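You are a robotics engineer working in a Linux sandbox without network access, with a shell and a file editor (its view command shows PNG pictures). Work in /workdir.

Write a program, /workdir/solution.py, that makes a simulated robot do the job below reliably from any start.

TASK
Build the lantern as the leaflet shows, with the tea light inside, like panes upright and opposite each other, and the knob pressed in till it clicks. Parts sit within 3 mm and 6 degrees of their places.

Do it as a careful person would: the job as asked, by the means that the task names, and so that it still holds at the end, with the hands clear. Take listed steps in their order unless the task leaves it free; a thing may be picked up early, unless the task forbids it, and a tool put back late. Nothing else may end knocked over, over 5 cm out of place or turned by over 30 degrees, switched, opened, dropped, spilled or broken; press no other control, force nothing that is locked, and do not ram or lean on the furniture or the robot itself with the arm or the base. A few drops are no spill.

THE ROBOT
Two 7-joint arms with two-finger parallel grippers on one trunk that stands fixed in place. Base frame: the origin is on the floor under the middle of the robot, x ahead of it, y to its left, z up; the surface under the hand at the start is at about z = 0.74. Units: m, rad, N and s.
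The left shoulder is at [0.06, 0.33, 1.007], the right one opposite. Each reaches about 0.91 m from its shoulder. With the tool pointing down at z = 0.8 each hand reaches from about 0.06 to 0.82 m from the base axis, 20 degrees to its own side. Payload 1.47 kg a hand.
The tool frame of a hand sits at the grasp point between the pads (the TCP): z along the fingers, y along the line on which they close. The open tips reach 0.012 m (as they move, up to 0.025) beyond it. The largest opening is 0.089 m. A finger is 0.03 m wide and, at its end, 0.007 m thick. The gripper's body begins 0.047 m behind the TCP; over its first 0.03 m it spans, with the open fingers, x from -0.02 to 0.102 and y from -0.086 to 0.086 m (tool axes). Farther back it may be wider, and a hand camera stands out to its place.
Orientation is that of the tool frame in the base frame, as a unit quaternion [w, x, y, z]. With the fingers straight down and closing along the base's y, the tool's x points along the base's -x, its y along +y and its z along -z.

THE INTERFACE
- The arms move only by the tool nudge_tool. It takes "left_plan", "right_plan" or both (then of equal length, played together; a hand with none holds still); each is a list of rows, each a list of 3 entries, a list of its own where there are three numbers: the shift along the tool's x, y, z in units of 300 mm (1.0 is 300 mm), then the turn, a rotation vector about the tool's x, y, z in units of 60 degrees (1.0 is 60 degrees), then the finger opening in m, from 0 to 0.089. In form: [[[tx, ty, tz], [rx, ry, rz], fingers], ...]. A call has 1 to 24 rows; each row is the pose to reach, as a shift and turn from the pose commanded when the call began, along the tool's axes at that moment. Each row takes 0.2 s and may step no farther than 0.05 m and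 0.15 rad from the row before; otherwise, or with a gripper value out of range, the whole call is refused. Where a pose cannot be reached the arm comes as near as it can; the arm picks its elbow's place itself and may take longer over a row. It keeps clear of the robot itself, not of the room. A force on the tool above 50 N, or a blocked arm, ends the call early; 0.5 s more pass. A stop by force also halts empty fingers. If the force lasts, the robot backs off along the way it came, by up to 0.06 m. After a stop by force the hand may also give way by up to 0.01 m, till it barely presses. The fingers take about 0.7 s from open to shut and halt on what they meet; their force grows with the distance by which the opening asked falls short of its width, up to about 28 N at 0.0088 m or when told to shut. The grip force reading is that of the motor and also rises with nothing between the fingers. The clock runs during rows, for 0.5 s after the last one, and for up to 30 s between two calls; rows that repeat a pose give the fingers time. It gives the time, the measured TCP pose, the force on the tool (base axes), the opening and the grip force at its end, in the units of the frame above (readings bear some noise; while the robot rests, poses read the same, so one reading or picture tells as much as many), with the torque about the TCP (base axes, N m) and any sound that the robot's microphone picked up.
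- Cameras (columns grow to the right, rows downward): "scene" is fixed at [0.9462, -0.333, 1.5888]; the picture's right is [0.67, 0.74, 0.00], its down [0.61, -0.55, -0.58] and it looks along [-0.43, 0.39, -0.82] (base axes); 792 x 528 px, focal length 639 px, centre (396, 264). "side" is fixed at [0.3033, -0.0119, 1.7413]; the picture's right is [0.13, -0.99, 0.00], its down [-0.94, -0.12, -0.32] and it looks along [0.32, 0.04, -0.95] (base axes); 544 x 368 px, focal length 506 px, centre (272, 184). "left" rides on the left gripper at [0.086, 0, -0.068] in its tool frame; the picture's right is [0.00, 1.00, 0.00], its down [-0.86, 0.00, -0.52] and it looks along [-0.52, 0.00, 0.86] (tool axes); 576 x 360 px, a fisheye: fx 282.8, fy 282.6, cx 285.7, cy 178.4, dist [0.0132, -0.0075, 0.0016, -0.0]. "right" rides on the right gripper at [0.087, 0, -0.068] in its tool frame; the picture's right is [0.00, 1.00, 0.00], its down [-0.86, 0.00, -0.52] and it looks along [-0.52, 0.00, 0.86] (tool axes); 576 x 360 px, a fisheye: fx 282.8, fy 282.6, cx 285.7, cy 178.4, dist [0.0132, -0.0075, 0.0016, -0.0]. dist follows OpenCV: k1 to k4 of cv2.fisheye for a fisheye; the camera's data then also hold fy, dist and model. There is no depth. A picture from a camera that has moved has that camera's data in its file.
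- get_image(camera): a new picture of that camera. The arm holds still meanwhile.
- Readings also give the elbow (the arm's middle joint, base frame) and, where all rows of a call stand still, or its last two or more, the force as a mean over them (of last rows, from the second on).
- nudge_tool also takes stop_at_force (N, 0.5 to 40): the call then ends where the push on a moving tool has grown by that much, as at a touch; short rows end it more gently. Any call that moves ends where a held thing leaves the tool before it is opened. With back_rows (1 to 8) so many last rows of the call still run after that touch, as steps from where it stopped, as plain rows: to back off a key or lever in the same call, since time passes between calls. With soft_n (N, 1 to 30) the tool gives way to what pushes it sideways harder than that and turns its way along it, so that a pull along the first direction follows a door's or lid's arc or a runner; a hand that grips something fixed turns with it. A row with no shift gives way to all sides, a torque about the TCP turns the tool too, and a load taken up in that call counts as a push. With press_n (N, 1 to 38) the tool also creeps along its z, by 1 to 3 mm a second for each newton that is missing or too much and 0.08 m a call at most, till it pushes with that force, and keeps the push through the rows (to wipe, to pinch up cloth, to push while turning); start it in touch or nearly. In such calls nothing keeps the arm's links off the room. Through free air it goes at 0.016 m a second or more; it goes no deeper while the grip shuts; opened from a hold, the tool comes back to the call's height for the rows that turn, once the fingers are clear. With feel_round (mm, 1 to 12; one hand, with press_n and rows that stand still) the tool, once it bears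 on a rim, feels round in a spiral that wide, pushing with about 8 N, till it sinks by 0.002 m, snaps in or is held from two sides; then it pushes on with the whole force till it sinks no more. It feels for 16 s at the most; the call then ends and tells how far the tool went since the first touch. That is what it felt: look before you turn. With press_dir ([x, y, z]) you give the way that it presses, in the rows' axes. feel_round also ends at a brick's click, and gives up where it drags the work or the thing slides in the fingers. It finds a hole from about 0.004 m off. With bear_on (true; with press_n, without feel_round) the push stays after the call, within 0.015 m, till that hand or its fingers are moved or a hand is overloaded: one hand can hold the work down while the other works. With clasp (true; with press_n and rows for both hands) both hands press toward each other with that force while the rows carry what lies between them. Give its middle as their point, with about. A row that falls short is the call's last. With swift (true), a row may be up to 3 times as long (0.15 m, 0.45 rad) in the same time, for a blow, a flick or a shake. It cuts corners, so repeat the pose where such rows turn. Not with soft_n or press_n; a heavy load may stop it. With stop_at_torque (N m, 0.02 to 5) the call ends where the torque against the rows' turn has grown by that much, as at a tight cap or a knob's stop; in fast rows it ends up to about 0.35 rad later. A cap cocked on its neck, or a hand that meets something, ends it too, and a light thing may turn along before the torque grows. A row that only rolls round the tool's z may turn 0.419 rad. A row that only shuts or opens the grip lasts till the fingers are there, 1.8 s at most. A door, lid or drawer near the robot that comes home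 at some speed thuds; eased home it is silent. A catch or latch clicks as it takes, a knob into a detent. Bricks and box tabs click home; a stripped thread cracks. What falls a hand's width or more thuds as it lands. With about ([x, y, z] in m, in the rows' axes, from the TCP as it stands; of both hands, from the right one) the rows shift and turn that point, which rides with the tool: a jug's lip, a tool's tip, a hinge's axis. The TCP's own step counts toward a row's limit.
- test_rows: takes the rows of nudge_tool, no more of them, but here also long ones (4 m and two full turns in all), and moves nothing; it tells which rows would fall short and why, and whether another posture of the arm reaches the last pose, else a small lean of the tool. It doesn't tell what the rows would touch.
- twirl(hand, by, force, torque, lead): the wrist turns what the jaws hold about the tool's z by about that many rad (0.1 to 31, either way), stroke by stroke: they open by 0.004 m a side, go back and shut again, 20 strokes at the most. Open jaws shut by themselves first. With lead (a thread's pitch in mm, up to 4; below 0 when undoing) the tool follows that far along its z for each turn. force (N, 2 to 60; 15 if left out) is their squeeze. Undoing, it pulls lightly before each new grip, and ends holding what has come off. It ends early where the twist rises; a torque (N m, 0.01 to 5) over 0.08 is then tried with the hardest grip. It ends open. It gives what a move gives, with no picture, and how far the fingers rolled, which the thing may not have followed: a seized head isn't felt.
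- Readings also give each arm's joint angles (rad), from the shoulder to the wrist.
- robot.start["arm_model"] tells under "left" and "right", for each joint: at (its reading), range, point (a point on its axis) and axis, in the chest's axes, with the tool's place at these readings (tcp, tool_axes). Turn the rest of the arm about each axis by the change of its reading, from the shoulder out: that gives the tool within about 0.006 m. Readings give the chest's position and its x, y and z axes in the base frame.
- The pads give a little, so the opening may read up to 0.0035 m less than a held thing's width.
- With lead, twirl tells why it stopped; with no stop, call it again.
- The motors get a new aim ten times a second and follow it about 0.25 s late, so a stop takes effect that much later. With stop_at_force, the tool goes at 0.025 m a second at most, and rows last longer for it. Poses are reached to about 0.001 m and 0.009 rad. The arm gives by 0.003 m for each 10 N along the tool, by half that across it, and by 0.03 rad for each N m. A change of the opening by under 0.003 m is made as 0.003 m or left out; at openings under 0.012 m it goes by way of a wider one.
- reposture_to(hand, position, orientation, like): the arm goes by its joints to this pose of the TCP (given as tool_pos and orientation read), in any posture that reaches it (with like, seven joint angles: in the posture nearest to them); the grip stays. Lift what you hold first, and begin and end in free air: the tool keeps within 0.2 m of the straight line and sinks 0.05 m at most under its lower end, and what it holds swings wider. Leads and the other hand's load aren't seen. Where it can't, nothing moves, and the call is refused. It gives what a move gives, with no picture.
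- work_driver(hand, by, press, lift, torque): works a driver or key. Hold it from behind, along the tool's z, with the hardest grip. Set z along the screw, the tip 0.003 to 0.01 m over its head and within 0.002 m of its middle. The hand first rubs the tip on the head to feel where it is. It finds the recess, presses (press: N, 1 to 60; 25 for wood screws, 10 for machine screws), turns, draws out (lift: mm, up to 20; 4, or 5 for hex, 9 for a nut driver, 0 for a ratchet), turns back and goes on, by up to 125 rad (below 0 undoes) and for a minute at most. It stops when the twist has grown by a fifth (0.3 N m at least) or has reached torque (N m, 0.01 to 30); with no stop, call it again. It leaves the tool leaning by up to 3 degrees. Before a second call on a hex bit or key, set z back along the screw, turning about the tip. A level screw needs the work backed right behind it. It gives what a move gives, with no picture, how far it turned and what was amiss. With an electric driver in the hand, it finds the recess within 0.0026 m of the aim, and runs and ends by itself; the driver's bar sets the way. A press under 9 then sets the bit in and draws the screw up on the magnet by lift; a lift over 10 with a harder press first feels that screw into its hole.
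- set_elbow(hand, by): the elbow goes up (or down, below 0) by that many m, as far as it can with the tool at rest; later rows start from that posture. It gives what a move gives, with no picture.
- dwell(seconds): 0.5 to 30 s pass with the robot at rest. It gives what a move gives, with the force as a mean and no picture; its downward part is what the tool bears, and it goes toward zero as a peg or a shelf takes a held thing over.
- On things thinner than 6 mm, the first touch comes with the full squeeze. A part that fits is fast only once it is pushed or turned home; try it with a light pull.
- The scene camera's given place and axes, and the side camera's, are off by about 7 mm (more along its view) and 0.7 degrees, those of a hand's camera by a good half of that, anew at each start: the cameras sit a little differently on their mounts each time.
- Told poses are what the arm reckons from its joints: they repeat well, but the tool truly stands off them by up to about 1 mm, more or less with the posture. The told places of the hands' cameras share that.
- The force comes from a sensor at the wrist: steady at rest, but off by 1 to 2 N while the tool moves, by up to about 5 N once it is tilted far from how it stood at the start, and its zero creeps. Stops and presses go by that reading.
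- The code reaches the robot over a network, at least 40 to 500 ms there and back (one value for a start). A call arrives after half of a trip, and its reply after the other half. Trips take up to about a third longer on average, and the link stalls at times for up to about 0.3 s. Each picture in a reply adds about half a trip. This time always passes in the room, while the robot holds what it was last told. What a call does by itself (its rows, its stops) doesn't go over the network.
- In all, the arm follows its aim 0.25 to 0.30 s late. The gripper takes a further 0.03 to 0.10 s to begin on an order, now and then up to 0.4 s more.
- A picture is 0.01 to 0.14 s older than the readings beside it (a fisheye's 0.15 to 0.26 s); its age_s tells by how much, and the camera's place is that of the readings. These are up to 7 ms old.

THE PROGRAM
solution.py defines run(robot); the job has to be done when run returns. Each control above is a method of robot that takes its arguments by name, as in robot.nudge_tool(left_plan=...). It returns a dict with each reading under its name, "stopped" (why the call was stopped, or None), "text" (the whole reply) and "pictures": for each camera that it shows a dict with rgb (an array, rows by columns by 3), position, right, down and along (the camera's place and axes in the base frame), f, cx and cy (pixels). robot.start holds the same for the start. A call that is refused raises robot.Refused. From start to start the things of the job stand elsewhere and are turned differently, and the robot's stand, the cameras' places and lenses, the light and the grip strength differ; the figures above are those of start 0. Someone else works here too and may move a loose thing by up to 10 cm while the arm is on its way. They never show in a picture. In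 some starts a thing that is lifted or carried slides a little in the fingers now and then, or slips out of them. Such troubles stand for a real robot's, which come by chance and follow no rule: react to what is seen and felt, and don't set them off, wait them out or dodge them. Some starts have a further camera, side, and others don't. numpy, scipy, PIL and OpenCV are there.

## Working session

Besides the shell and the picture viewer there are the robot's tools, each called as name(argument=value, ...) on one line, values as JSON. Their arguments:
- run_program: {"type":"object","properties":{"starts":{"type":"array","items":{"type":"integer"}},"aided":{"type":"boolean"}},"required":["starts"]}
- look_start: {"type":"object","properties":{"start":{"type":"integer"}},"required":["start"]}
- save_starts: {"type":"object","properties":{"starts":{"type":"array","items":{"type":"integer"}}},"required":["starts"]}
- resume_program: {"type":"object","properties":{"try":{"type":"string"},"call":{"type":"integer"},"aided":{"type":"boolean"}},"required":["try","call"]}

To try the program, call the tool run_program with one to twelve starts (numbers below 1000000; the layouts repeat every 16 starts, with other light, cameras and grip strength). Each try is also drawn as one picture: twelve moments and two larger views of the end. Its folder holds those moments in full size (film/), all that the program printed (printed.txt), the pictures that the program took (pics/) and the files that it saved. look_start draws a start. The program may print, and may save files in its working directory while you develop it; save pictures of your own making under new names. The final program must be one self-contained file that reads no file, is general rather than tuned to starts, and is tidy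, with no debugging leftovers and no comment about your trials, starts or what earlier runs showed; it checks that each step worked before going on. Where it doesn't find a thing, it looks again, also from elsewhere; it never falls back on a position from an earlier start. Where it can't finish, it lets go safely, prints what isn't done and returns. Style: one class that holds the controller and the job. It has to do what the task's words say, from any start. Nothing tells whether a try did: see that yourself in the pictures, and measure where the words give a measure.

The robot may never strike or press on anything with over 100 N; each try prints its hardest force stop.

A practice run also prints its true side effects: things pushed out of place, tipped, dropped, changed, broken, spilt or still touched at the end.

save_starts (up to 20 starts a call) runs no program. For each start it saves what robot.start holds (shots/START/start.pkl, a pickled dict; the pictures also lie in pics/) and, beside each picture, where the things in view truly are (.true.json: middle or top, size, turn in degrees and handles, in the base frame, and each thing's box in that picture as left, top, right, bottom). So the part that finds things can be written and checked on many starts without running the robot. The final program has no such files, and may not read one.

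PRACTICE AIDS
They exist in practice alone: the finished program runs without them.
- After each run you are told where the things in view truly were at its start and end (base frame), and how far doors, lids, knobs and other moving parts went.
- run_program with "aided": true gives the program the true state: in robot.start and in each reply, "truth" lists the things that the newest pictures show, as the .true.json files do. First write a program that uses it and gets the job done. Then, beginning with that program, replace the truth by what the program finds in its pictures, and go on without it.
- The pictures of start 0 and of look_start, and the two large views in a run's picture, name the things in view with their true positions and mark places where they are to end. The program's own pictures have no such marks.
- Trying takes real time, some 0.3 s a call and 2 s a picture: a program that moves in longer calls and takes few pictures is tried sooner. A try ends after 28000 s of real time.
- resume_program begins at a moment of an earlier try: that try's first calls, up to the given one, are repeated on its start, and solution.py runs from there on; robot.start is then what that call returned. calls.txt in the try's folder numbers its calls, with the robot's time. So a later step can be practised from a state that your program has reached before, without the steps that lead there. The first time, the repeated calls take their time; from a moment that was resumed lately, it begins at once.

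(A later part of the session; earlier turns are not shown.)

```bash
cd /workdir && cat src/30_vision.py
```

```text
FINGER = shape((slab(30, 7, -19, 0, (0, 3.5)), BLACK, BLACK), (slab(30, 12.5, -43, -19, (0, 6.25)), BLACK, BLACK),
               (slab(30, 16, -43, -42, (0, 8)) + slab(30, 43, -70, -62, (0, 21.5)), BLACK, BLACK))
PALM = shape((slab(42, 104, -80, -47), BLACK, BLACK), (slab(84, 116, -160, -75, corner=20), BLACK, BLACK),
             (slab(32, 50, -135, -80, (-50, 0)), BLACK, BLACK), (lathed((52, -300), (52, -160), sides=8), BLACK, BLACK))
CAMERA = shape((slab(84, 70, -115, -47, (62, 0)), BLACK, BLACK))


def gripper(tool, opening, camera=True):
    finger = pose((0, opening / 2, finger_tip(opening)))
    pieces = [(FINGER, tool @ finger), (FINGER, tool @ yawed(180) @ finger), (PALM, tool)] + [(CAMERA, tool)] * camera
    return [Record(shape=form, pose=where) for form, where in pieces]


def sigmoid(x):
    return 1 / (1 + np.exp(-np.clip(x, -30, 30)))


def read_colours(view, rgb):
    """Gives a view its picture, balanced on the table's colour, and each pixel's likeness to each material."""
    height, width = rgb.shape[:2]
    eye = view.pose[:3, 3]
    rays = rays_of(view, np.stack(np.mgrid[1:height:3, 1:width:3][::-1], -1))
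    hidden = np.isfinite(cast(view.rig, eye, rays.reshape(-1, 3))[0]).reshape(rays.shape[:2])
    hidden |= rays @ view.pose[:3, 2] < 0.5
    ground = eye + rays * ((TABLE - eye[2]) / np.minimum(rays[..., 2:], -0.01))
    smooth = cv2.GaussianBlur(rgb.astype(np.float32), (0, 0), 0.8) + 0.5
    logs = np.log(smooth[1::3, 1::3])
    chroma, tint = logs[..., ::2] - logs[..., 1:2], np.array([0.02, -0.1])
    bare = ~hidden & (logs[..., 1] > np.percentile(logs[..., 1], 90) - 0.9)
    near = bare & (abs(ground[..., 0] - 570) < 200) & (abs(ground[..., 1]) < 600)
    for window in (0.11, 0.05, 0.03):
        alike = norm(chroma - tint, axis=-1) < window
        alike &= near if (near & alike).sum() > 300 else bare
        tint = np.median(chroma[alike], 0) if alike.any() else tint
    table = np.exp((np.median(logs[..., 1][alike]) if alike.any() else 5) + np.insert(tint, 1, 0)).astype(np.float32)
    view.image = rgb / table
    view.hidden = cv2.resize(ndimage.binary_dilation(hidden).astype(np.uint8), (width, height)) > 0
    logs = np.log(smooth / table + 0.05)
    level = logs[..., 1]
    r, b = logs[..., 0] - level, logs[..., 2] - level
    red, green = sigmoid((r + 0.55 * b - 0.27) / 0.025), sigmoid((-r - 0.15 * b - 0.07) / 0.015)
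    brass = sigmoid((-b - 0.39) / 0.03) * sigmoid((level + 0.95) / 0.08) * (1 - green)
    wood = sigmoid((r - 0.3 * b - 0.125) / 0.018) * (1 - red) * (1 - green) * (1 - brass)
    pale = sigmoid((level - 3 * b - 3.45 * r + 0.48) / 0.08)
    black = sigmoid((-level - 1.75) / 0.12)
    plain = np.clip(1 - wood - red - green - brass, 0, 1) * sigmoid((level + 1) / 0.1)
    weight = cv2.resize(plain, None, fx=0.25, fy=0.25, interpolation=cv2.INTER_AREA) + 1e-4
    around = cv2.GaussianBlur(weight * cv2.resize(level, weight.shape[::-1]), (0, 0), 7) / cv2.GaussianBlur(weight, (0, 0), 7)
    white = plain * sigmoid((level - cv2.resize(around, (width, height)) + 3 * (r + b) - 0.14) / 0.05)
    view.belief = np.stack([wood * pale, wood * (1 - pale) * (1 - black), red, green, white, brass, plain, black], -1)


def in_picture(view, pixels, margin=4):
    return ((pixels > margin) & (pixels < np.array(view.image.shape[1::-1]) - 1 - margin)).all(-1)


def look_up(table, pixels, *channel):
    columns = np.clip(pixels[..., 0].round().astype(int), 0, table.shape[1] - 1)
    return table[(np.clip(pixels[..., 1].round().astype(int), 0, table.shape[0] - 1), columns, *channel)]


def expected_edges(view, thing, scenery):
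    """The edge samples of a thing that part two materials in a view: points, normals and the two colours."""
    eye, edges = view.pose[:3, 3], thing.shape.edges
    sight = moved(inv(thing.pose), eye) - edges[:, :3]
    first, second = (sight * edges[:, 6:9]).sum(1) > 0, (sight * edges[:, 9:12]).sum(1) > 0
    edges = edges[(first != second) | (first & (edges[:, 12] != edges[:, 13]))]
    points = moved(thing.pose, edges[:, :3])
    pixels = project(view, points)
    along = project(view, moved(thing.pose, edges[:, :3] + 0.2 * edges[:, 3:6])) - pixels
    keep = in_picture(view, pixels, 6)
    points, pixels, normals = points[keep], pixels[keep], unit(along[keep])[:, ::-1] * (1, -1)
    probes = pixels[:, None] + np.array([0, -2.0, -0.5, 0.5, 2.0])[:, None] * normals[:, None]
    depth, colour = (a.reshape(-1, 5) for a in cast(scenery + view.rig, eye, rays_of(view, probes).reshape(-1, 3)))
    keep = ((depth[:, 0] > norm(points - eye, axis=1) - 0.7) & (colour[:, 1] == colour[:, 2])
            & (colour[:, 3] == colour[:, 4]) & (colour[:, 2] != colour[:, 3]) & (colour[:, 2:4].min(1) < PLAIN))
    return points[keep], normals[keep], colour[keep, 2:4]


def trace_edges(view, pixels, normals, colours, reach):
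    """Seeks each edge along its normal: the offset in pixels, its likeness to the one expected, its bright side."""
    steps = np.arange(-reach - 2, reach + 2.1, 0.5)
    line = pixels[:, None] + steps[:, None] * normals[:, None]
    profile = sum(sample(view.image, line + k * normals[:, None, ::-1] * (1, -1)) for k in (-1, 0, 1)) / 3
    slope = ndimage.gaussian_filter1d(profile, 1.3, axis=1, order=1, mode='nearest')
    strength = norm(slope, axis=2)
    before, after = (look_up(view.belief, line, colours[:, k:k + 1]) for k in (0, 1))
    known = colours < PLAIN
    likeness = np.maximum((before[:, :-8] - before[:, 8:]) * known[:, :1], (after[:, 8:] - after[:, :-8]) * known[:, 1:])
    middle = strength[:, 4:-4]
    peaks = (middle >= strength[:, 3:-5]) & (middle >= strength[:, 5:-3])
    score = np.clip(likeness, 0, 1) * peaks * np.sqrt(middle) * np.exp(-0.5 * (steps[4:-4] / (reach + 1)) ** 2)
    rows, best = np.arange(len(pixels)), score.argmax(1)
    a, b, c = (strength[rows, best + k] for k in (3, 4, 5))
    offset = steps[best + 4] + 0.25 * np.clip((a - c) / np.minimum(a - 2 * b + c, -1e-9), -1, 1)
    return offset, (likeness * peaks)[rows, best], np.sign(slope[rows, best + 4].sum(1))


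def fit(group, scenery, views, spread, reaches=(6, 3, 2), axes=None, mount=None):
    """Moves a group of things as one until their edges lie on those in the views.

    spread is the doubt about the present pose: shifts and turns in the given axes. With mount, the
    camera's seat on the hand is adjusted as well. Returns the share of edge samples that agree.
    """
    if axes is None:
        axes = pose(moved(group[0].pose, group[0].shape.middle))
    scenery = group + [t for t in scenery if not any(t is g for g in group)]
    starts = [inv(axes) @ thing.pose for thing in group]
    stiffness = 1 / np.r_[spread, 0.3, (4, 4, 8, 0.8, 0.8, 0.8) if mount is not None else [1e-6] * 6] ** 2
    state, support = np.zeros(13), 0.0
    for reach in reaches:
        centre, marks = axes @ pose(state[:3], state[3:6]), []
        for view in views:
            found = [expected_edges(view, thing, scenery) for thing in group]
            points, normals, colours = (np.concatenate(column) for column in zip(*found))
            if len(points) > 3:
                pixels = project(view, points)
                offset, likeness, bright = trace_edges(view, pixels, normals, colours, reach)
                marks.append((view, moved(inv(centre), points), normals, (pixels * normals).sum(1) + offset,
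                              np.clip(likeness * 2 - 0.3, 0, 1), bright))
        if not marks:
            return 0.0
        for scale in np.geomspace(reach / 2, reach / 5, 4):
            matrix, vector, agree = np.diag(stiffness), -stiffness * state, []
            for view, local, normals, seen, trust, bright in marks:
                points = moved(centre, local)
                across = (project(view, points + 0.1 * np.eye(4, 3, -1)[:, None]) * normals).sum(2)
                miss, gradient = seen - across[0] - state[6] * bright, (across[1:] - across[0]).T / 0.1
                levers = [np.radians(np.cross(points - about[:3, 3], gradient)) for about in (centre, view.pose)]
                rows = np.c_[gradient @ axes[:3, :3], levers[0] @ axes[:3, :3], bright,
                             -gradient @ view.pose[:3, :3], -levers[1] @ view.pose[:3, :3]]
                weight = trust / (1 + (miss / scale) ** 2) ** 1.5 * min(1, 25 / len(miss)) / 0.2 ** 2
                matrix += rows.T @ (rows * weight[:, None])
                vector += rows.T @ (miss * weight)
                agree.append((trust > 0.3) & (abs(miss) < 1.1))
            state += np.linalg.solve(matrix, vector)
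            centre, support = axes @ pose(state[:3], state[3:6]), np.concatenate(agree)
            for view in views if mount is not None else ():
                view.pose = view.told @ mount @ pose(state[7:10], state[10:])
        for thing, start in zip(group, starts):
            thing.pose = centre @ start
    if mount is not None:
        mount[:] = mount @ pose(state[7:10], state[10:])
    return support.sum() / (len(support) + 4)


def visible(view, points, scenery):
    sight = points - view.pose[:3, 3]
    return in_picture(view, project(view, points)) & (
        cast(scenery + view.rig, view.pose[:3, 3], unit(sight))[0] > norm(sight, axis=1) - 1)


def filling(thing, scenery, views):
    """The share of a thing's visible skin that has the colour it should have."""
    chosen = np.flatnonzero(thing.shape.tints < PLAIN)[:250]
    points, total, count = moved(thing.pose, thing.shape.skin[chosen]), 0.0, 1.0
    for view in views:
        facing = -(unit(points - view.pose[:3, 3]) * (thing.shape.normals[chosen] @ thing.pose[:3, :3].T)).sum(1)
        weight = np.clip(facing, 0, 1) * visible(view, points, scenery + [thing])
        total += weight @ look_up(view.belief, project(view, points), thing.shape.tints[chosen])
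        count += weight.sum()
    return total / count


def carve(views, low, high, step=4.0):
    """For each cell of a block of space and each material: how well all views agree that it is there."""
    cells = np.stack(np.meshgrid(*[np.arange(a, b, step, np.float32) for a, b in zip(low, high)], indexing='ij'), -1)
    points = cells.reshape(-1, 3)
    total, count = np.zeros((len(points), PLAIN), np.float32), np.zeros(len(points), np.float32)
    for view in views:
        shown = np.stack([cv2.dilate(view.belief[..., k], np.ones((3, 3))) for k in range(PLAIN)], -1)
        evidence = np.log(np.minimum(shown + 0.2 * (1 - view.belief[..., PLAIN:BLACK]) + 0.02, 1))
        near = np.flatnonzero(norm(points - view.pose[:3, 3], axis=1) < 600)
        pixels = project(view, points[near])
        seen = in_picture(view, pixels, 1) & ~look_up(view.hidden, pixels)
        total[near[seen]] += look_up(evidence, pixels[seen])
        count[near[seen]] += 1
    agreement = np.exp(total / np.maximum(count, 1)[:, None]) * (count[:, None] >= 2)
    return Record(points=points, agreement=agreement, size=np.array(cells.shape[:3]), low=np.array(low), step=step)


def outline_scores(form, poses, views):
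    """For many poses of a shape: how well its outline parts its own colour from the rest in the views."""
    probes, total, count = form.probes, 0.0, 25.0
    colours = probes[:, 15].astype(int)
    for view in views:
        eye = np.einsum('hji,hj->hi', poses[:, :3, :3], view.pose[:3, 3] - poses[:, :3, 3])
        first, second = (eye @ n.T > (n * probes[:, 6:9]).sum(1) for n in (probes[:, 9:12], probes[:, 12:15]))
        rows, columns = np.nonzero(np.where(probes[:, 16] > 0, first, first != second) & (norm(eye, axis=1) < 620)[:, None])
        inner, outer = (project(view, (probes[:, k:k + 3] @ poses[:, :3, :3].transpose(0, 2, 1))[rows, columns]
                                + poses[rows, :3, 3]) for k in (0, 3))
        seen = in_picture(view, outer, 1) & ~look_up(view.hidden, inner)
        own = look_up(view.belief, inner, colours[columns])
        total += np.bincount(rows, seen * own * (1 - 0.9 * look_up(view.belief, outer, colours[columns])), len(poses))
        count += np.bincount(rows, seen, len(poses))
    return total / count


def propose(space, form, attitudes):
    """Poses at which a shape lies within carved space; attitudes are (turn, height of its origin or None)."""
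    tints = [tint for tint in np.unique(form.tints)[::-1] if tint < PLAIN]
    draw = np.random.default_rng(0)
    inner = np.concatenate([draw.choice(np.flatnonzero(form.tints == tint), 50 // len(tints)) for tint in tints])
    strides = np.array([space.size[1] * space.size[2], space.size[2], 1])
    seeds = np.flatnonzero(space.agreement[:, tints[0]] > 0.4)
    cells, poses, scores = np.stack(np.unravel_index(seeds, space.size), 1), [np.zeros((0, 4, 4))], [[]]
    for turn, height in attitudes:
        offsets = moved(turn, form.skin[inner])
        origins = space.points[seeds] - offsets[0]
        if height is None:
            chosen = np.flatnonzero(abs(origins[:, 2] + moved(turn, form.skin[:200])[:, 2].min() - TABLE - 10) < 15)
            chosen = chosen[::len(chosen) // 300 + 1]
        else:
            chosen = np.flatnonzero(abs(origins[:, 2] - height) <= space.step / 2)
            origins[:, 2] = height
        at = cells[chosen, None] + ((offsets - offsets[0]) / space.step).round().astype(int)
        score = space.agreement[np.clip(at, 0, space.size - 1) @ strides, form.tints[inner]].mean(1)
        poses.append(np.tile(turn, ((score > 0.35).sum(), 1, 1)))
        poses[-1][:, :3, 3] = origins[chosen[score > 0.35]]
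        scores.append(score[score > 0.35])
    scores = np.concatenate(scores)
    return np.concatenate(poses)[np.argsort(-scores - 0.25 * draw.random(len(scores)))[:2500]]


def best_poses(form, poses, views, count, jitter):
    """The few distinct poses that suit the views best, each improved by random trials of the given size."""
    draw, scores, result = np.random.default_rng(0), outline_scores(form, poses, views), []
    middles = poses[:, :3, :3] @ form.middle + poses[:, :3, 3]
    while len(result) < count and len(scores) and scores.max() > 0.08:
        best = poses[scores.argmax()]
        scores[norm(middles - moved(best, form.middle), axis=1) < 14] = 0
        for size in (1, 0.7, 0.4):
            steps = np.r_[np.zeros((1, 6)), draw.normal(size=(50, 6))] * jitter * size
            trials, middle = np.tile(np.eye(4), (len(steps), 1, 1)), pose(moved(best, form.middle))
            trials[:, :3, :3], trials[:, :3, 3] = Rotation.from_rotvec(steps[:, 3:], degrees=True).as_matrix(), steps[:, :3]
            trials = middle @ trials @ inv(middle) @ best
            marks = outline_scores(form, trials, views)
            best = trials[marks.argmax()]
        result.append((marks.max(), best))
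    return [best for _, best in sorted(result, key=lambda entry: -entry[0])]


def groove_turn(post, scenery, views):
    """The turn about a post's length that brings its own x and y onto its two grooved faces, and how sure that is."""
    across, heights, marks = np.arange(-6.5, 6.6, 0.5), np.arange(8, 100, 4.0), np.zeros(4)
    face = np.stack(np.broadcast_arrays(9.0, across, heights[:, None]), -1)
    for view, side in itertools.product(views, range(4)):
        frame = post.pose @ yawed(90 * side)
        points = moved(frame, face)
        sight = moved(inv(frame), view.pose[:3, 3]) - (9, 0, 70)
        clear = visible(view, points[:, 3::10].reshape(-1, 3), scenery).reshape(len(heights), -1).all(1)
        pixels = project(view, points[clear])
        if clear.sum() >= 8 and sight[0] > 0.15 * norm(sight):
            profile = np.log(np.maximum(sample(view.image, pixels), 0) + 0.05)
            flanks = profile[:, :5].mean(1, keepdims=True) + profile[:, -5:].mean(1, keepdims=True)
            stripe = norm(np.median(profile[:, 8:-8] - flanks / 2, 0), axis=1).max()
            width = norm(pixels[:, -1] - pixels[:, 0], axis=1).mean()
            marks[side] += np.clip(np.log(stripe / 0.25 + 1e-3), -1, 1) * min(1, width / 16) ** 2
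    pairs = marks + np.roll(marks, -1)
    return 90 * pairs.argmax(), pairs.max() - np.sort(pairs)[-2]
```

```bash
cd /workdir && cat src/40_arm.py src/50_class.py
```

```text
def arm_of(start, hand):
    """The arm's kinematic chain in the base frame."""
    model, chest = start['arm_model'][hand], pose(np.array(start['chest position']) * 1000)
    chest[:3, :3] = np.array(start['chest axes']).T
    tool = pose(np.array(model['tcp']) * 1000)
    tool[:3, :3] = Rotation.from_matrix(np.array(model['tool_axes']).T).as_matrix()
    return Record(at=np.array(model['at']), limits=np.array(model['range']), tool=chest @ tool,
                  points=moved(chest, np.array(model['point']) * 1000), axes=unit(np.array(model['axis']) @ chest[:3, :3].T))


def forward(arm, joints):
    """Tool poses, joint places and joint axes for rows of joint angles."""
    turn, shift, points, axes = np.tile(np.eye(3), (len(joints), 1, 1)), 0, [], []
    for k in range(7):
        points.append(turn @ arm.points[k] + shift)
        axes.append(turn @ arm.axes[k])
        cross, angle = np.cross(np.eye(3), arm.axes[k]), (joints[:, k] - arm.at[k])[:, None, None]
        turn = turn @ (np.eye(3) + np.sin(angle) * cross + (1 - np.cos(angle)) * (cross @ cross))
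        shift = points[-1] - turn @ arm.points[k]
    tools = np.tile(np.eye(4), (len(joints), 1, 1))
    tools[:, :3, :3], tools[:, :3, 3] = turn @ arm.tool[:3, :3], turn @ arm.tool[:3, 3] + shift
    return tools, np.stack(points, 1), np.stack(axes, 1)


def solve_from(arm, goals, joints):
    """Joint angles for tool poses, sought from the given ones; rows are NaN where a pose is out of easy reach."""
    joints, ease = joints.copy(), np.array([1, 1, 0.05, 1, 0.6, 1, 1])
    for _ in range(22):
        tools, points, axes = forward(arm, joints)
        miss = np.c_[(goals - tools)[:, :3, 3] / 300,
                     np.radians(turn_of(goals[:, :3, :3] @ tools[:, :3, :3].transpose(0, 2, 1)))]
        rates = np.concatenate([np.cross(axes, tools[:, None, :3, 3] - points) / 300, axes], 2) * ease[:, None]
        step = ease * (rates @ np.linalg.solve(rates.transpose(0, 2, 1) @ rates + 3e-4 * np.eye(6), miss[..., None]))[..., 0]
        joints += step / np.maximum(1, abs(step).max(1, keepdims=True) / 0.4)
        joints[:, 3] = np.maximum(joints[:, 3], 0.5)
    good = (norm(miss, axis=1) < 0.003) & (joints[:, 3] > 0.62)
    good &= ((joints > arm.limits[:, 0] + 0.12) & (joints < arm.limits[:, 1] - 0.12)).all(1)
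    return np.where(good[:, None], joints, np.nan)


def solve(arm, goals):
    """Joint angles for tool poses with the elbow up, trying a few postures in turn."""
    result = np.full((len(goals), 7), np.nan)
    outward = goals[:, :3, 3] - 200 * goals[:, :3, 2] - arm.points[0]
    for swivel, wrist in ((0, 0), (0, 1.1), (0, -1.1), (0.6, 0), (-0.6, 0)):
        todo = np.flatnonzero(np.isnan(result[:, 0]) & (norm(outward, axis=1) < 790))
        if len(todo):
            joints = np.tile([0, 0.3, swivel, 1.7, wrist, 1.0, 0], (len(todo), 1))
            joints[:, 0] = np.arctan2(outward[todo, 1], outward[todo, 0]) * np.sign(arm.axes[0, 2]) - swivel
            tools, _, axes = forward(arm, joints)
            twist = Rotation.from_matrix(goals[todo, :3, :3] @ tools[:, :3, :3].transpose(0, 2, 1)).as_quat(True)
            joints[:, 6] = 2 * np.arctan2((twist[:, :3] * axes[:, 6]).sum(1), twist[:, 3])
            result[todo] = solve_from(arm, goals[todo], joints)
    return result


def strain(joints):
    """The cost of postures: stretched, twisted or near the end of the wrist's turn."""
    return (25 * np.maximum(0, 0.95 - joints[..., 3]) + 5 * abs(joints[..., 2]) + 3 * abs(joints[..., 4])
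            + 15 * np.maximum(0, abs(joints[..., 6]) - 2.5))


def downward(yaw, pitch=0, at=(0, 0, 0)):
    """A tool pose with the fingers down; at yaw 0 its camera is on the robot's side."""
    return yawed(yaw, at) @ pose(turn=(0, 180 + pitch, 0))


def lean_of(tools):
    return np.degrees(np.arccos(np.clip(-tools[..., 2, 2], -1, 1)))


def thinned(way, shift, turn):
    """Poses picked from a dense way, with steps up to the given sizes, and shorter ones near its ends."""
    left = np.cumsum(np.r_[0, norm(np.diff(way[::-1, :3, 3], axis=0), axis=1)])[::-1]
    picked = [way[0]]
    for before, tool, rest in zip(way, way[1:], left[1:]):
        longest = min(shift, 12 + 0.4 * min(rest, left[0] - rest))
        if norm((tool - picked[-1])[:3, 3]) > longest or norm(turn_of(inv(tool) @ picked[-1])) > turn:
            picked.append(before)
    return picked[1:] + [way[-1]]


def gap_between(pieces, obstacles, limit=30.0):
    """The least distance from some things to the table and to other things."""
    gap = limit
    for piece in pieces:
        form, centre = piece.shape, moved(piece.pose, piece.shape.middle)
        if centre[2] - form.radius < TABLE + gap:
            gap = min(gap, (form.skin @ piece.pose[2, :3]).min() + piece.pose[2, 3] - TABLE)
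        for other in obstacles:
            if norm(moved(other.pose, other.shape.middle) - centre) < form.radius + other.shape.radius + gap:
                points = moved(inv(piece.pose) @ other.pose, other.shape.skin)
                points = points[((points > form.low - limit) & (points < form.high + limit)).all(1)]
                gap = min(gap, distance(form, points).min()) if len(points) else gap
    return gap


def overreach(pieces):
    """How far things reach into the back of the table, where the leaflet and the boxes stand."""
    points = np.vstack([moved(piece.pose, piece.shape.skin[:150]) for piece in pieces])
    return max(0, (points[:, 0] - 770 - 0.35 * (points[:, 2] - TABLE))[points[:, 2] < TABLE + 290].max(initial=0))


class LanternBuilder:
    """Drives the robot through the leaflet. A step that goes wrong raises RuntimeError and is begun afresh."""

    def __init__(self, robot):
        self.robot, self.reading = robot, robot.start
        self.arms = {hand: arm_of(robot.start, hand) for hand in HANDS}
        self.aim = {hand: self.tool(hand) for hand in HANDS}
        self.jaws = {hand: min(89.0, self.width(hand)) for hand in HANDS}
        self.mount = {hand: np.eye(4) for hand in HANDS}
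        self.held, self.sounds = dict.fromkeys(HANDS), 0
        self.things, self.base, self.calibrated, self.clicked = [], None, False, False
        self.slots = [Record(kind=name, pose=where, part=None) for name, where in LEAFLET]

    # ---- Readings and motion

    def tool(self, hand):
        result = pose(np.array(self.reading[hand + '_tool_pos']) * 1000)
        result[:3, :3] = Rotation.from_quat(np.roll(self.reading[hand + '_orientation'], -1)).as_matrix()
        return result

    def width(self, hand):
        return self.reading[hand + '_width'] * 1000

    def joints(self, hand):
        return np.array(self.reading[hand + '_joint angles'])

    def note(self, hand, reading, goal):
        """Takes in the reply to a move. Returns whether the hand got to its goal."""
        self.reading = reading
        self.sounds += reading['text'].count('click')
        error = inv(goal) @ self.tool(hand)
        arrived = not reading['stopped'] and norm(error[:3, 3]) < 4 and norm(turn_of(error)) < 2.5
        self.aim[hand] = goal @ pose(error[:3, 3] / 2, turn_of(error) / 2) if arrived else self.tool(hand)
        for side, part in self.held.items():
            if part is not None and self.width(side) < max(part.width - 6, 1):
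                self.held[side] = None
                self.things = [thing for thing in self.things if thing is not part]
                raise RuntimeError(f'the {part.kind} slipped out of the fingers')
            if part is not None:
                part.pose = self.tool(side) @ part.grip
        return arrived

    def follow(self, hand, way, **options):
        """Leads a hand through a list of poses. Returns whether it got to the last."""
        for first in range(0, len(way), 24):
            rows = inv(self.aim[hand]) @ np.array(way[first:first + 24])
            plan = [[(row[:3, 3] / 300).tolist(), (turn_of(row) / 60).tolist(), self.jaws[hand] / 1000] for row in rows]
            reading = self.robot.nudge_tool(**{hand + '_plan': plan}, **options)
            if not self.note(hand, reading, self.aim[hand] @ rows[-1]):
                return False
        return True

    def line(self, start, goal, step):
        turn, shift = turn_of(inv(start) @ goal), (goal - start)[:3, 3]
        count = int(max(norm(shift) / step, norm(turn) / 6)) + 1
        return [pose(shift * share) @ start @ pose(turn=turn * share) for share in np.arange(1, count + 1) / count]

    def straight(self, hand, goal, step=15, **options):
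        way = self.line(self.aim[hand], goal, step)
        return self.follow(hand, way + way[-1:] * (not options), **options)

    def set_jaws(self, hand, opening):
        self.jaws[hand] = float(opening)
        self.follow(hand, [self.aim[hand]] * 3)

    def reposture(self, hand, goal, joints):
        reading = self.robot.reposture_to(
            hand=hand, position=(goal[:3, 3] / 1000).tolist(), like=joints.tolist(),
            orientation=np.roll(Rotation.from_matrix(goal[:3, :3]).as_quat(), 1).tolist())
        return self.note(hand, reading, goal) and self.straight(hand, goal)

    # ---- Keeping clear

    def scenery(self, without=None):
        return [thing for thing in self.things if thing is not without]

    def obstacles(self, hand, without=None):
        other = HANDS[hand == 'left']
        return [thing for thing in self.scenery(without) if thing is not self.held[hand]] + gripper(
            self.tool(other), self.width(other))

    def clearance(self, hand, tool, opening):
        part = self.held[hand]
        load = [Record(shape=part.shape, pose=tool @ part.grip)] if part else []
        return gap_between(gripper(tool, self.width(hand) if part else opening) + load, self.obstacles(hand))

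    def route(self, hand, goal):
        """The lowest clear way to a pose, as tool poses, and the posture at its end; None if there is none."""
        arm, start, now = self.arms[hand], self.tool(hand), self.joints(hand)
        ends = np.r_[solve(arm, goal[None]), solve_from(arm, goal[None], now[None])]
        costs = np.nan_to_num(strain(ends) + 2 * abs(ends - now).max(1), nan=1e9)
        opening = max(self.width(hand), self.jaws[hand])
        tight = [(tool[:3, 3], self.clearance(hand, tool, opening) - 2) for tool in (start, goal)]
        spill = 25 + max(overreach(gripper(tool, opening)) for tool in (start, goal))

        def clear(tool):
            margin = min(25, *[gap + 0.25 * norm(tool[:3, 3] - at) for at, gap in tight])
            return self.clearance(hand, tool, opening) >= margin and overreach(gripper(tool, opening)) < spill

        for end in ends[np.argsort(costs)][np.sort(costs) < 1e9]:
            for level in min(start[2, 3], goal[2, 3]) + np.array([0, 20, 45, 75, 110, 160, 220, 290]):
                stops = [now, self.aloft(arm, start, now, level), self.aloft(arm, goal, end, level), end]
                if np.isnan(stops).any():
                    continue
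                joints = np.vstack([np.linspace(a, b, int(abs(b - a).max() / 0.01) + 2) for a, b in zip(stops, stops[1:])])
                way = forward(arm, joints)[0]
                if all(map(clear, thinned(way, 24, 6))):
                    return thinned(way, 45, 8) + [goal, goal], end
        return None

    def aloft(self, arm, tool, joints, level):
        """The posture for a pose raised to a level, drawn towards the shoulder as far as its reach demands."""
        if tool[2, 3] >= level:
            return joints
        inward = unit((arm.points[0] - tool[:3, 3]) * (1, 1, 0))
        trials = np.array([pose(inward * pull) @ raised(level - tool[2, 3]) @ tool for pull in range(0, 150, 15)])
        found = solve_from(arm, trials, np.tile(joints, (len(trials), 1)))
        return found[np.isnan(found[:, 0]).argmin()]

    def travel(self, hand, *goals):
        """Goes to the first of some poses that has a clear way."""
        way, posture = next(filter(None, (self.route(hand, goal) for goal in goals)), (None, None))
        if way is None:
            raise RuntimeError(f'the {hand} hand has no clear way')
        goal = way[-1]
        arrived = self.follow(hand, way)
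        if not arrived and self.clearance(hand, self.tool(hand), self.jaws[hand]) < 10:
            raise RuntimeError(f'the {hand} hand was stopped on its way')
        drift = abs(self.joints(hand) - posture)[[1, 3, 5]].max()
        if (not arrived or drift > 0.15) and not self.reposture(hand, goal, posture):
            raise RuntimeError(f'the {hand} hand did not get where it should')

    def resting_pose(self, hand):
        side = 1 if hand == 'left' else -1
        return downward(180 + 60 * side, 0, (370, 540 * side, TABLE + 320))

    def park(self, hand):
        if norm((self.tool(hand) - self.resting_pose(hand))[:3, 3]) > 20:
            self.travel(hand, self.resting_pose(hand))

    # ---- Looking

    def look(self, hand):
        picture = self.robot.get_image(camera=hand)['pictures'][hand]
        told = pose(np.array(picture['position']) * 1000)
        told[:3, :3] = Rotation.from_matrix(np.array([picture[k] for k in ('right', 'down', 'along')]).T).as_matrix()
        view = Record(hand=hand, told=told, pose=told @ self.mount[hand], lens=np.r_[picture['dist'][::-1], 1],
                      focal=np.array([picture['f'], picture['fy']]), centre=np.array([picture['cx'], picture['cy']]),
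                      rig=[piece for side in HANDS for piece in gripper(self.tool(side), self.width(side), side != hand)])
        read_colours(view, picture['rgb'])
        return view

    def vantages(self, hand, target, span, pitches=(12, 0, -14), views=(), subject=None, across=(0, 0, 0), floor=0, shun=0):
        """The best few tool poses from which the camera sees a point from about a range.

        It looks from other sides than the views did, and square to the direction across. The subject is in
        plain sight. The hand is no lower than floor, and shun is the cost of each mm over on the other hand's side.
        """
        tools = np.array([downward(yaw, pitch, target) @ pose((-86, 0, 68) - np.array([-0.42, 0, 0.91]) * span * factor)
                          for yaw in range(0, 360, 20) for pitch in pitches for factor in (1, 1.25)])
        postures, eyes = solve(self.arms[hand], tools), tools[:, :3] @ (86, 0, -68, 1)
        costs = strain(postures) + 9 * abs(postures - self.joints(hand)).max(1) + 40 * np.log(norm(eyes - target, axis=1))
        costs += 70 * (unit((eyes - target) * (1, 1, 0)) @ across) ** 2
        costs += shun * np.maximum(0, (target - eyes)[:, 1] * np.sign(self.arms[hand].points[0, 1]))
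        for view in views:
            apart = np.degrees(np.arccos(np.clip(unit(eyes - target) @ unit(view.pose[:3, 3] - target), -1, 1)))
            costs += 1.5 * np.maximum(0, 45 - apart)
        for k in np.flatnonzero(np.isfinite(costs)):
            if tools[k, 2, 3] < floor or self.clearance(hand, tools[k], 89) < 30 or overreach(gripper(tools[k], 89)) > 5:
                costs[k] = np.nan
            elif subject is not None:
                rays = moved(subject.pose, subject.shape.skin[:80]) - eyes[k]
                hidden = cast(self.obstacles(hand, subject), eyes[k], unit(rays))[0] < norm(rays, axis=1) - 2
                weights = np.exp(-norm(rays + eyes[k] - target, axis=1) / 30)
                costs[k] += 120 * hidden @ weights / weights.sum()
        return tools[np.argsort(costs)[:min(6, np.isfinite(costs).sum())]]

    def observe(self, hand, target, spans, views=(), **wishes):
        """The given views and new pictures of a point, from one range after another."""
        views, self.jaws[hand] = list(views), 89.0
        for span in spans:
            tools = self.vantages(hand, target, span, views=views, **wishes)
            if len(tools):
                self.travel(hand, *tools)
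                views.append(self.look(hand))
        return views

    def inspect(self, hand, thing, spans=(190, 190), views=()):
        return self.observe(hand, moved(thing.pose, thing.shape.middle), spans, views, subject=thing,
                            across=0.8 * thing.pose[:3, 0] * thing.kind.endswith('pane'))

    def overview(self, hand, places):
        """Pictures of stretches of the table from high above."""
        side = 1 if hand == 'left' else -1
        self.park(HANDS[hand == 'left'])
        return [view for x, y in places
                for view in self.observe(hand, np.array([x, y * side, TABLE]), (400, 400), floor=TABLE + 270)]

    def new_thing(self, name, where, doubt):
        return Record(kind=name, shape=SHAPES[name], pose=where, doubt=doubt, known=False)

    def measure(self, thing, views, reaches=(5, 3, 2), doubt=None):
        """Refines a thing's pose. Returns how well it then agrees with the views, from 0 to 1."""
        views = [view for view in views if norm((view.pose - thing.pose)[:3, 3]) < 560]
        support = fit([thing], self.things, views, thing.doubt if doubt is None else doubt, reaches)
        return support * min(1, filling(thing, self.scenery(thing), views) / (0.4 if thing.kind == 'tea light' else 0.65))

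    def overlaps(self, thing):
        points = moved(thing.pose, thing.shape.skin[:200])
        return any((distance(other.shape, moved(inv(other.pose), points)) < (3 if other.kind == thing.kind else -1)).mean() > 0.25
                   for other in self.things)

    def search(self, name, space, views, attitudes, doubt, count):
        """Adds up to count things of a kind that show in the views and are not yet known."""
        form = SHAPES[name]
        poses = propose(space, form, attitudes)
        for other in self.things:
            if other.kind in (name, 'frame', 'base'):
                middles = poses[:, :3, :3] @ form.middle + poses[:, :3, 3]
                poses = poses[distance(other.shape, moved(inv(other.pose), middles)) > 8] if len(poses) else poses
        for where in best_poses(form, poses, views, count + 2, np.minimum(doubt, (2, 2, 2, 5, 5, 5))):
            thing = self.new_thing(name, where, doubt)
            if count and self.measure(thing, views, (4, 2.5, 2)) > 0.42 and not self.overlaps(thing):
                self.things.append(thing)
                count -= 1

    def missing(self, name):
        return KINDS[name].count - sum(thing.kind == name for thing in self.things)

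    def take_stock(self, views):
        """Keeps the things that still show where they were and searches for all others."""
        if self.base is not None and any(thing is self.base for thing in self.things):
            fit(self.lantern(), self.things, views, (3, 3, 0.3, 0.1, 0.1, 3))
        for thing in list(self.things):
            if thing.kind != 'frame rest' and not any(thing is part for part in self.held.values()):
                trial = Record(**vars(thing))
                self.things = self.scenery(thing)
                if self.measure(trial, views) > 0.4:
                    self.things.append(thing)
                    thing.pose = thing.pose if norm((trial.pose - thing.pose)[:3, 3]) < 2 else trial.pose
        space = carve(views, (340, -520, TABLE + 2), (860, 660, TABLE + 132))
        for name, spec in KINDS.items():
            if self.missing(name) > 0 and spec.rests:
                lean = 2 if name.endswith(' pane') or name == 'knob' else 0.3
                self.search(name, space, views, spec.rests, (3, 3, 0.5, lean, lean, 8), self.missing(name))
        self.base = next((thing for thing in self.things if thing.kind == 'base'), None)
        for frame in self.loose('frame'):
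            if self.missing('frame rest') > 0 and abs(frame.pose[2, 3] - TABLE - 14) < 3:
                self.things.append(self.new_thing('frame rest', raised(-14) @ frame.pose, None))

    def lantern(self):
        return [self.base] + [slot.part for slot in self.slots if slot.part is not None]

    def calibrate(self, views):
        """Finds how each camera really sits on its hand, from pictures of the base."""
        space = carve(views, (340, -520, TABLE + 2), (860, 660, TABLE + 15))
        poses = propose(space, SHAPES['base'], KINDS['base'].rests)
        cells = ((poses[:, :3, 3] + (0, 0, 12) - space.low) / space.step).round().astype(int)
        solid = space.agreement[np.ravel_multi_index(cells.T, space.size, mode='clip'), LIGHT] > 0.4
        found = best_poses(SHAPES['base'], poses[solid], views, 3, (3, 3, 0, 0, 0, 3))
        if not found:
            raise RuntimeError('the base is not to be seen')
        base = self.new_thing('base', found[0], None)
        for hand in HANDS[::-1]:
            self.park(HANDS[hand == 'left'])
            close = self.observe(hand, moved(base.pose, (0, 0, 14)), (300, 240, 280, 240, 240), floor=TABLE + 175)
            mount = np.eye(4)
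            fit([base], [], close, (8, 8, 0.3, 0.1, 0.1, 4), (14, 9, 5, 3, 2, 2), mount=mount)
            if len(close) < 3 or min(fit([Record(**vars(base))], [], [view], [1e-3] * 6, (2,)) for view in close) < 0.6:
                raise RuntimeError('the pictures of the base disagree')
            self.mount[hand] = mount
            views += close[::2]
        for view in views:
            view.pose = view.told @ self.mount[view.hand]
        self.calibrated = True
```

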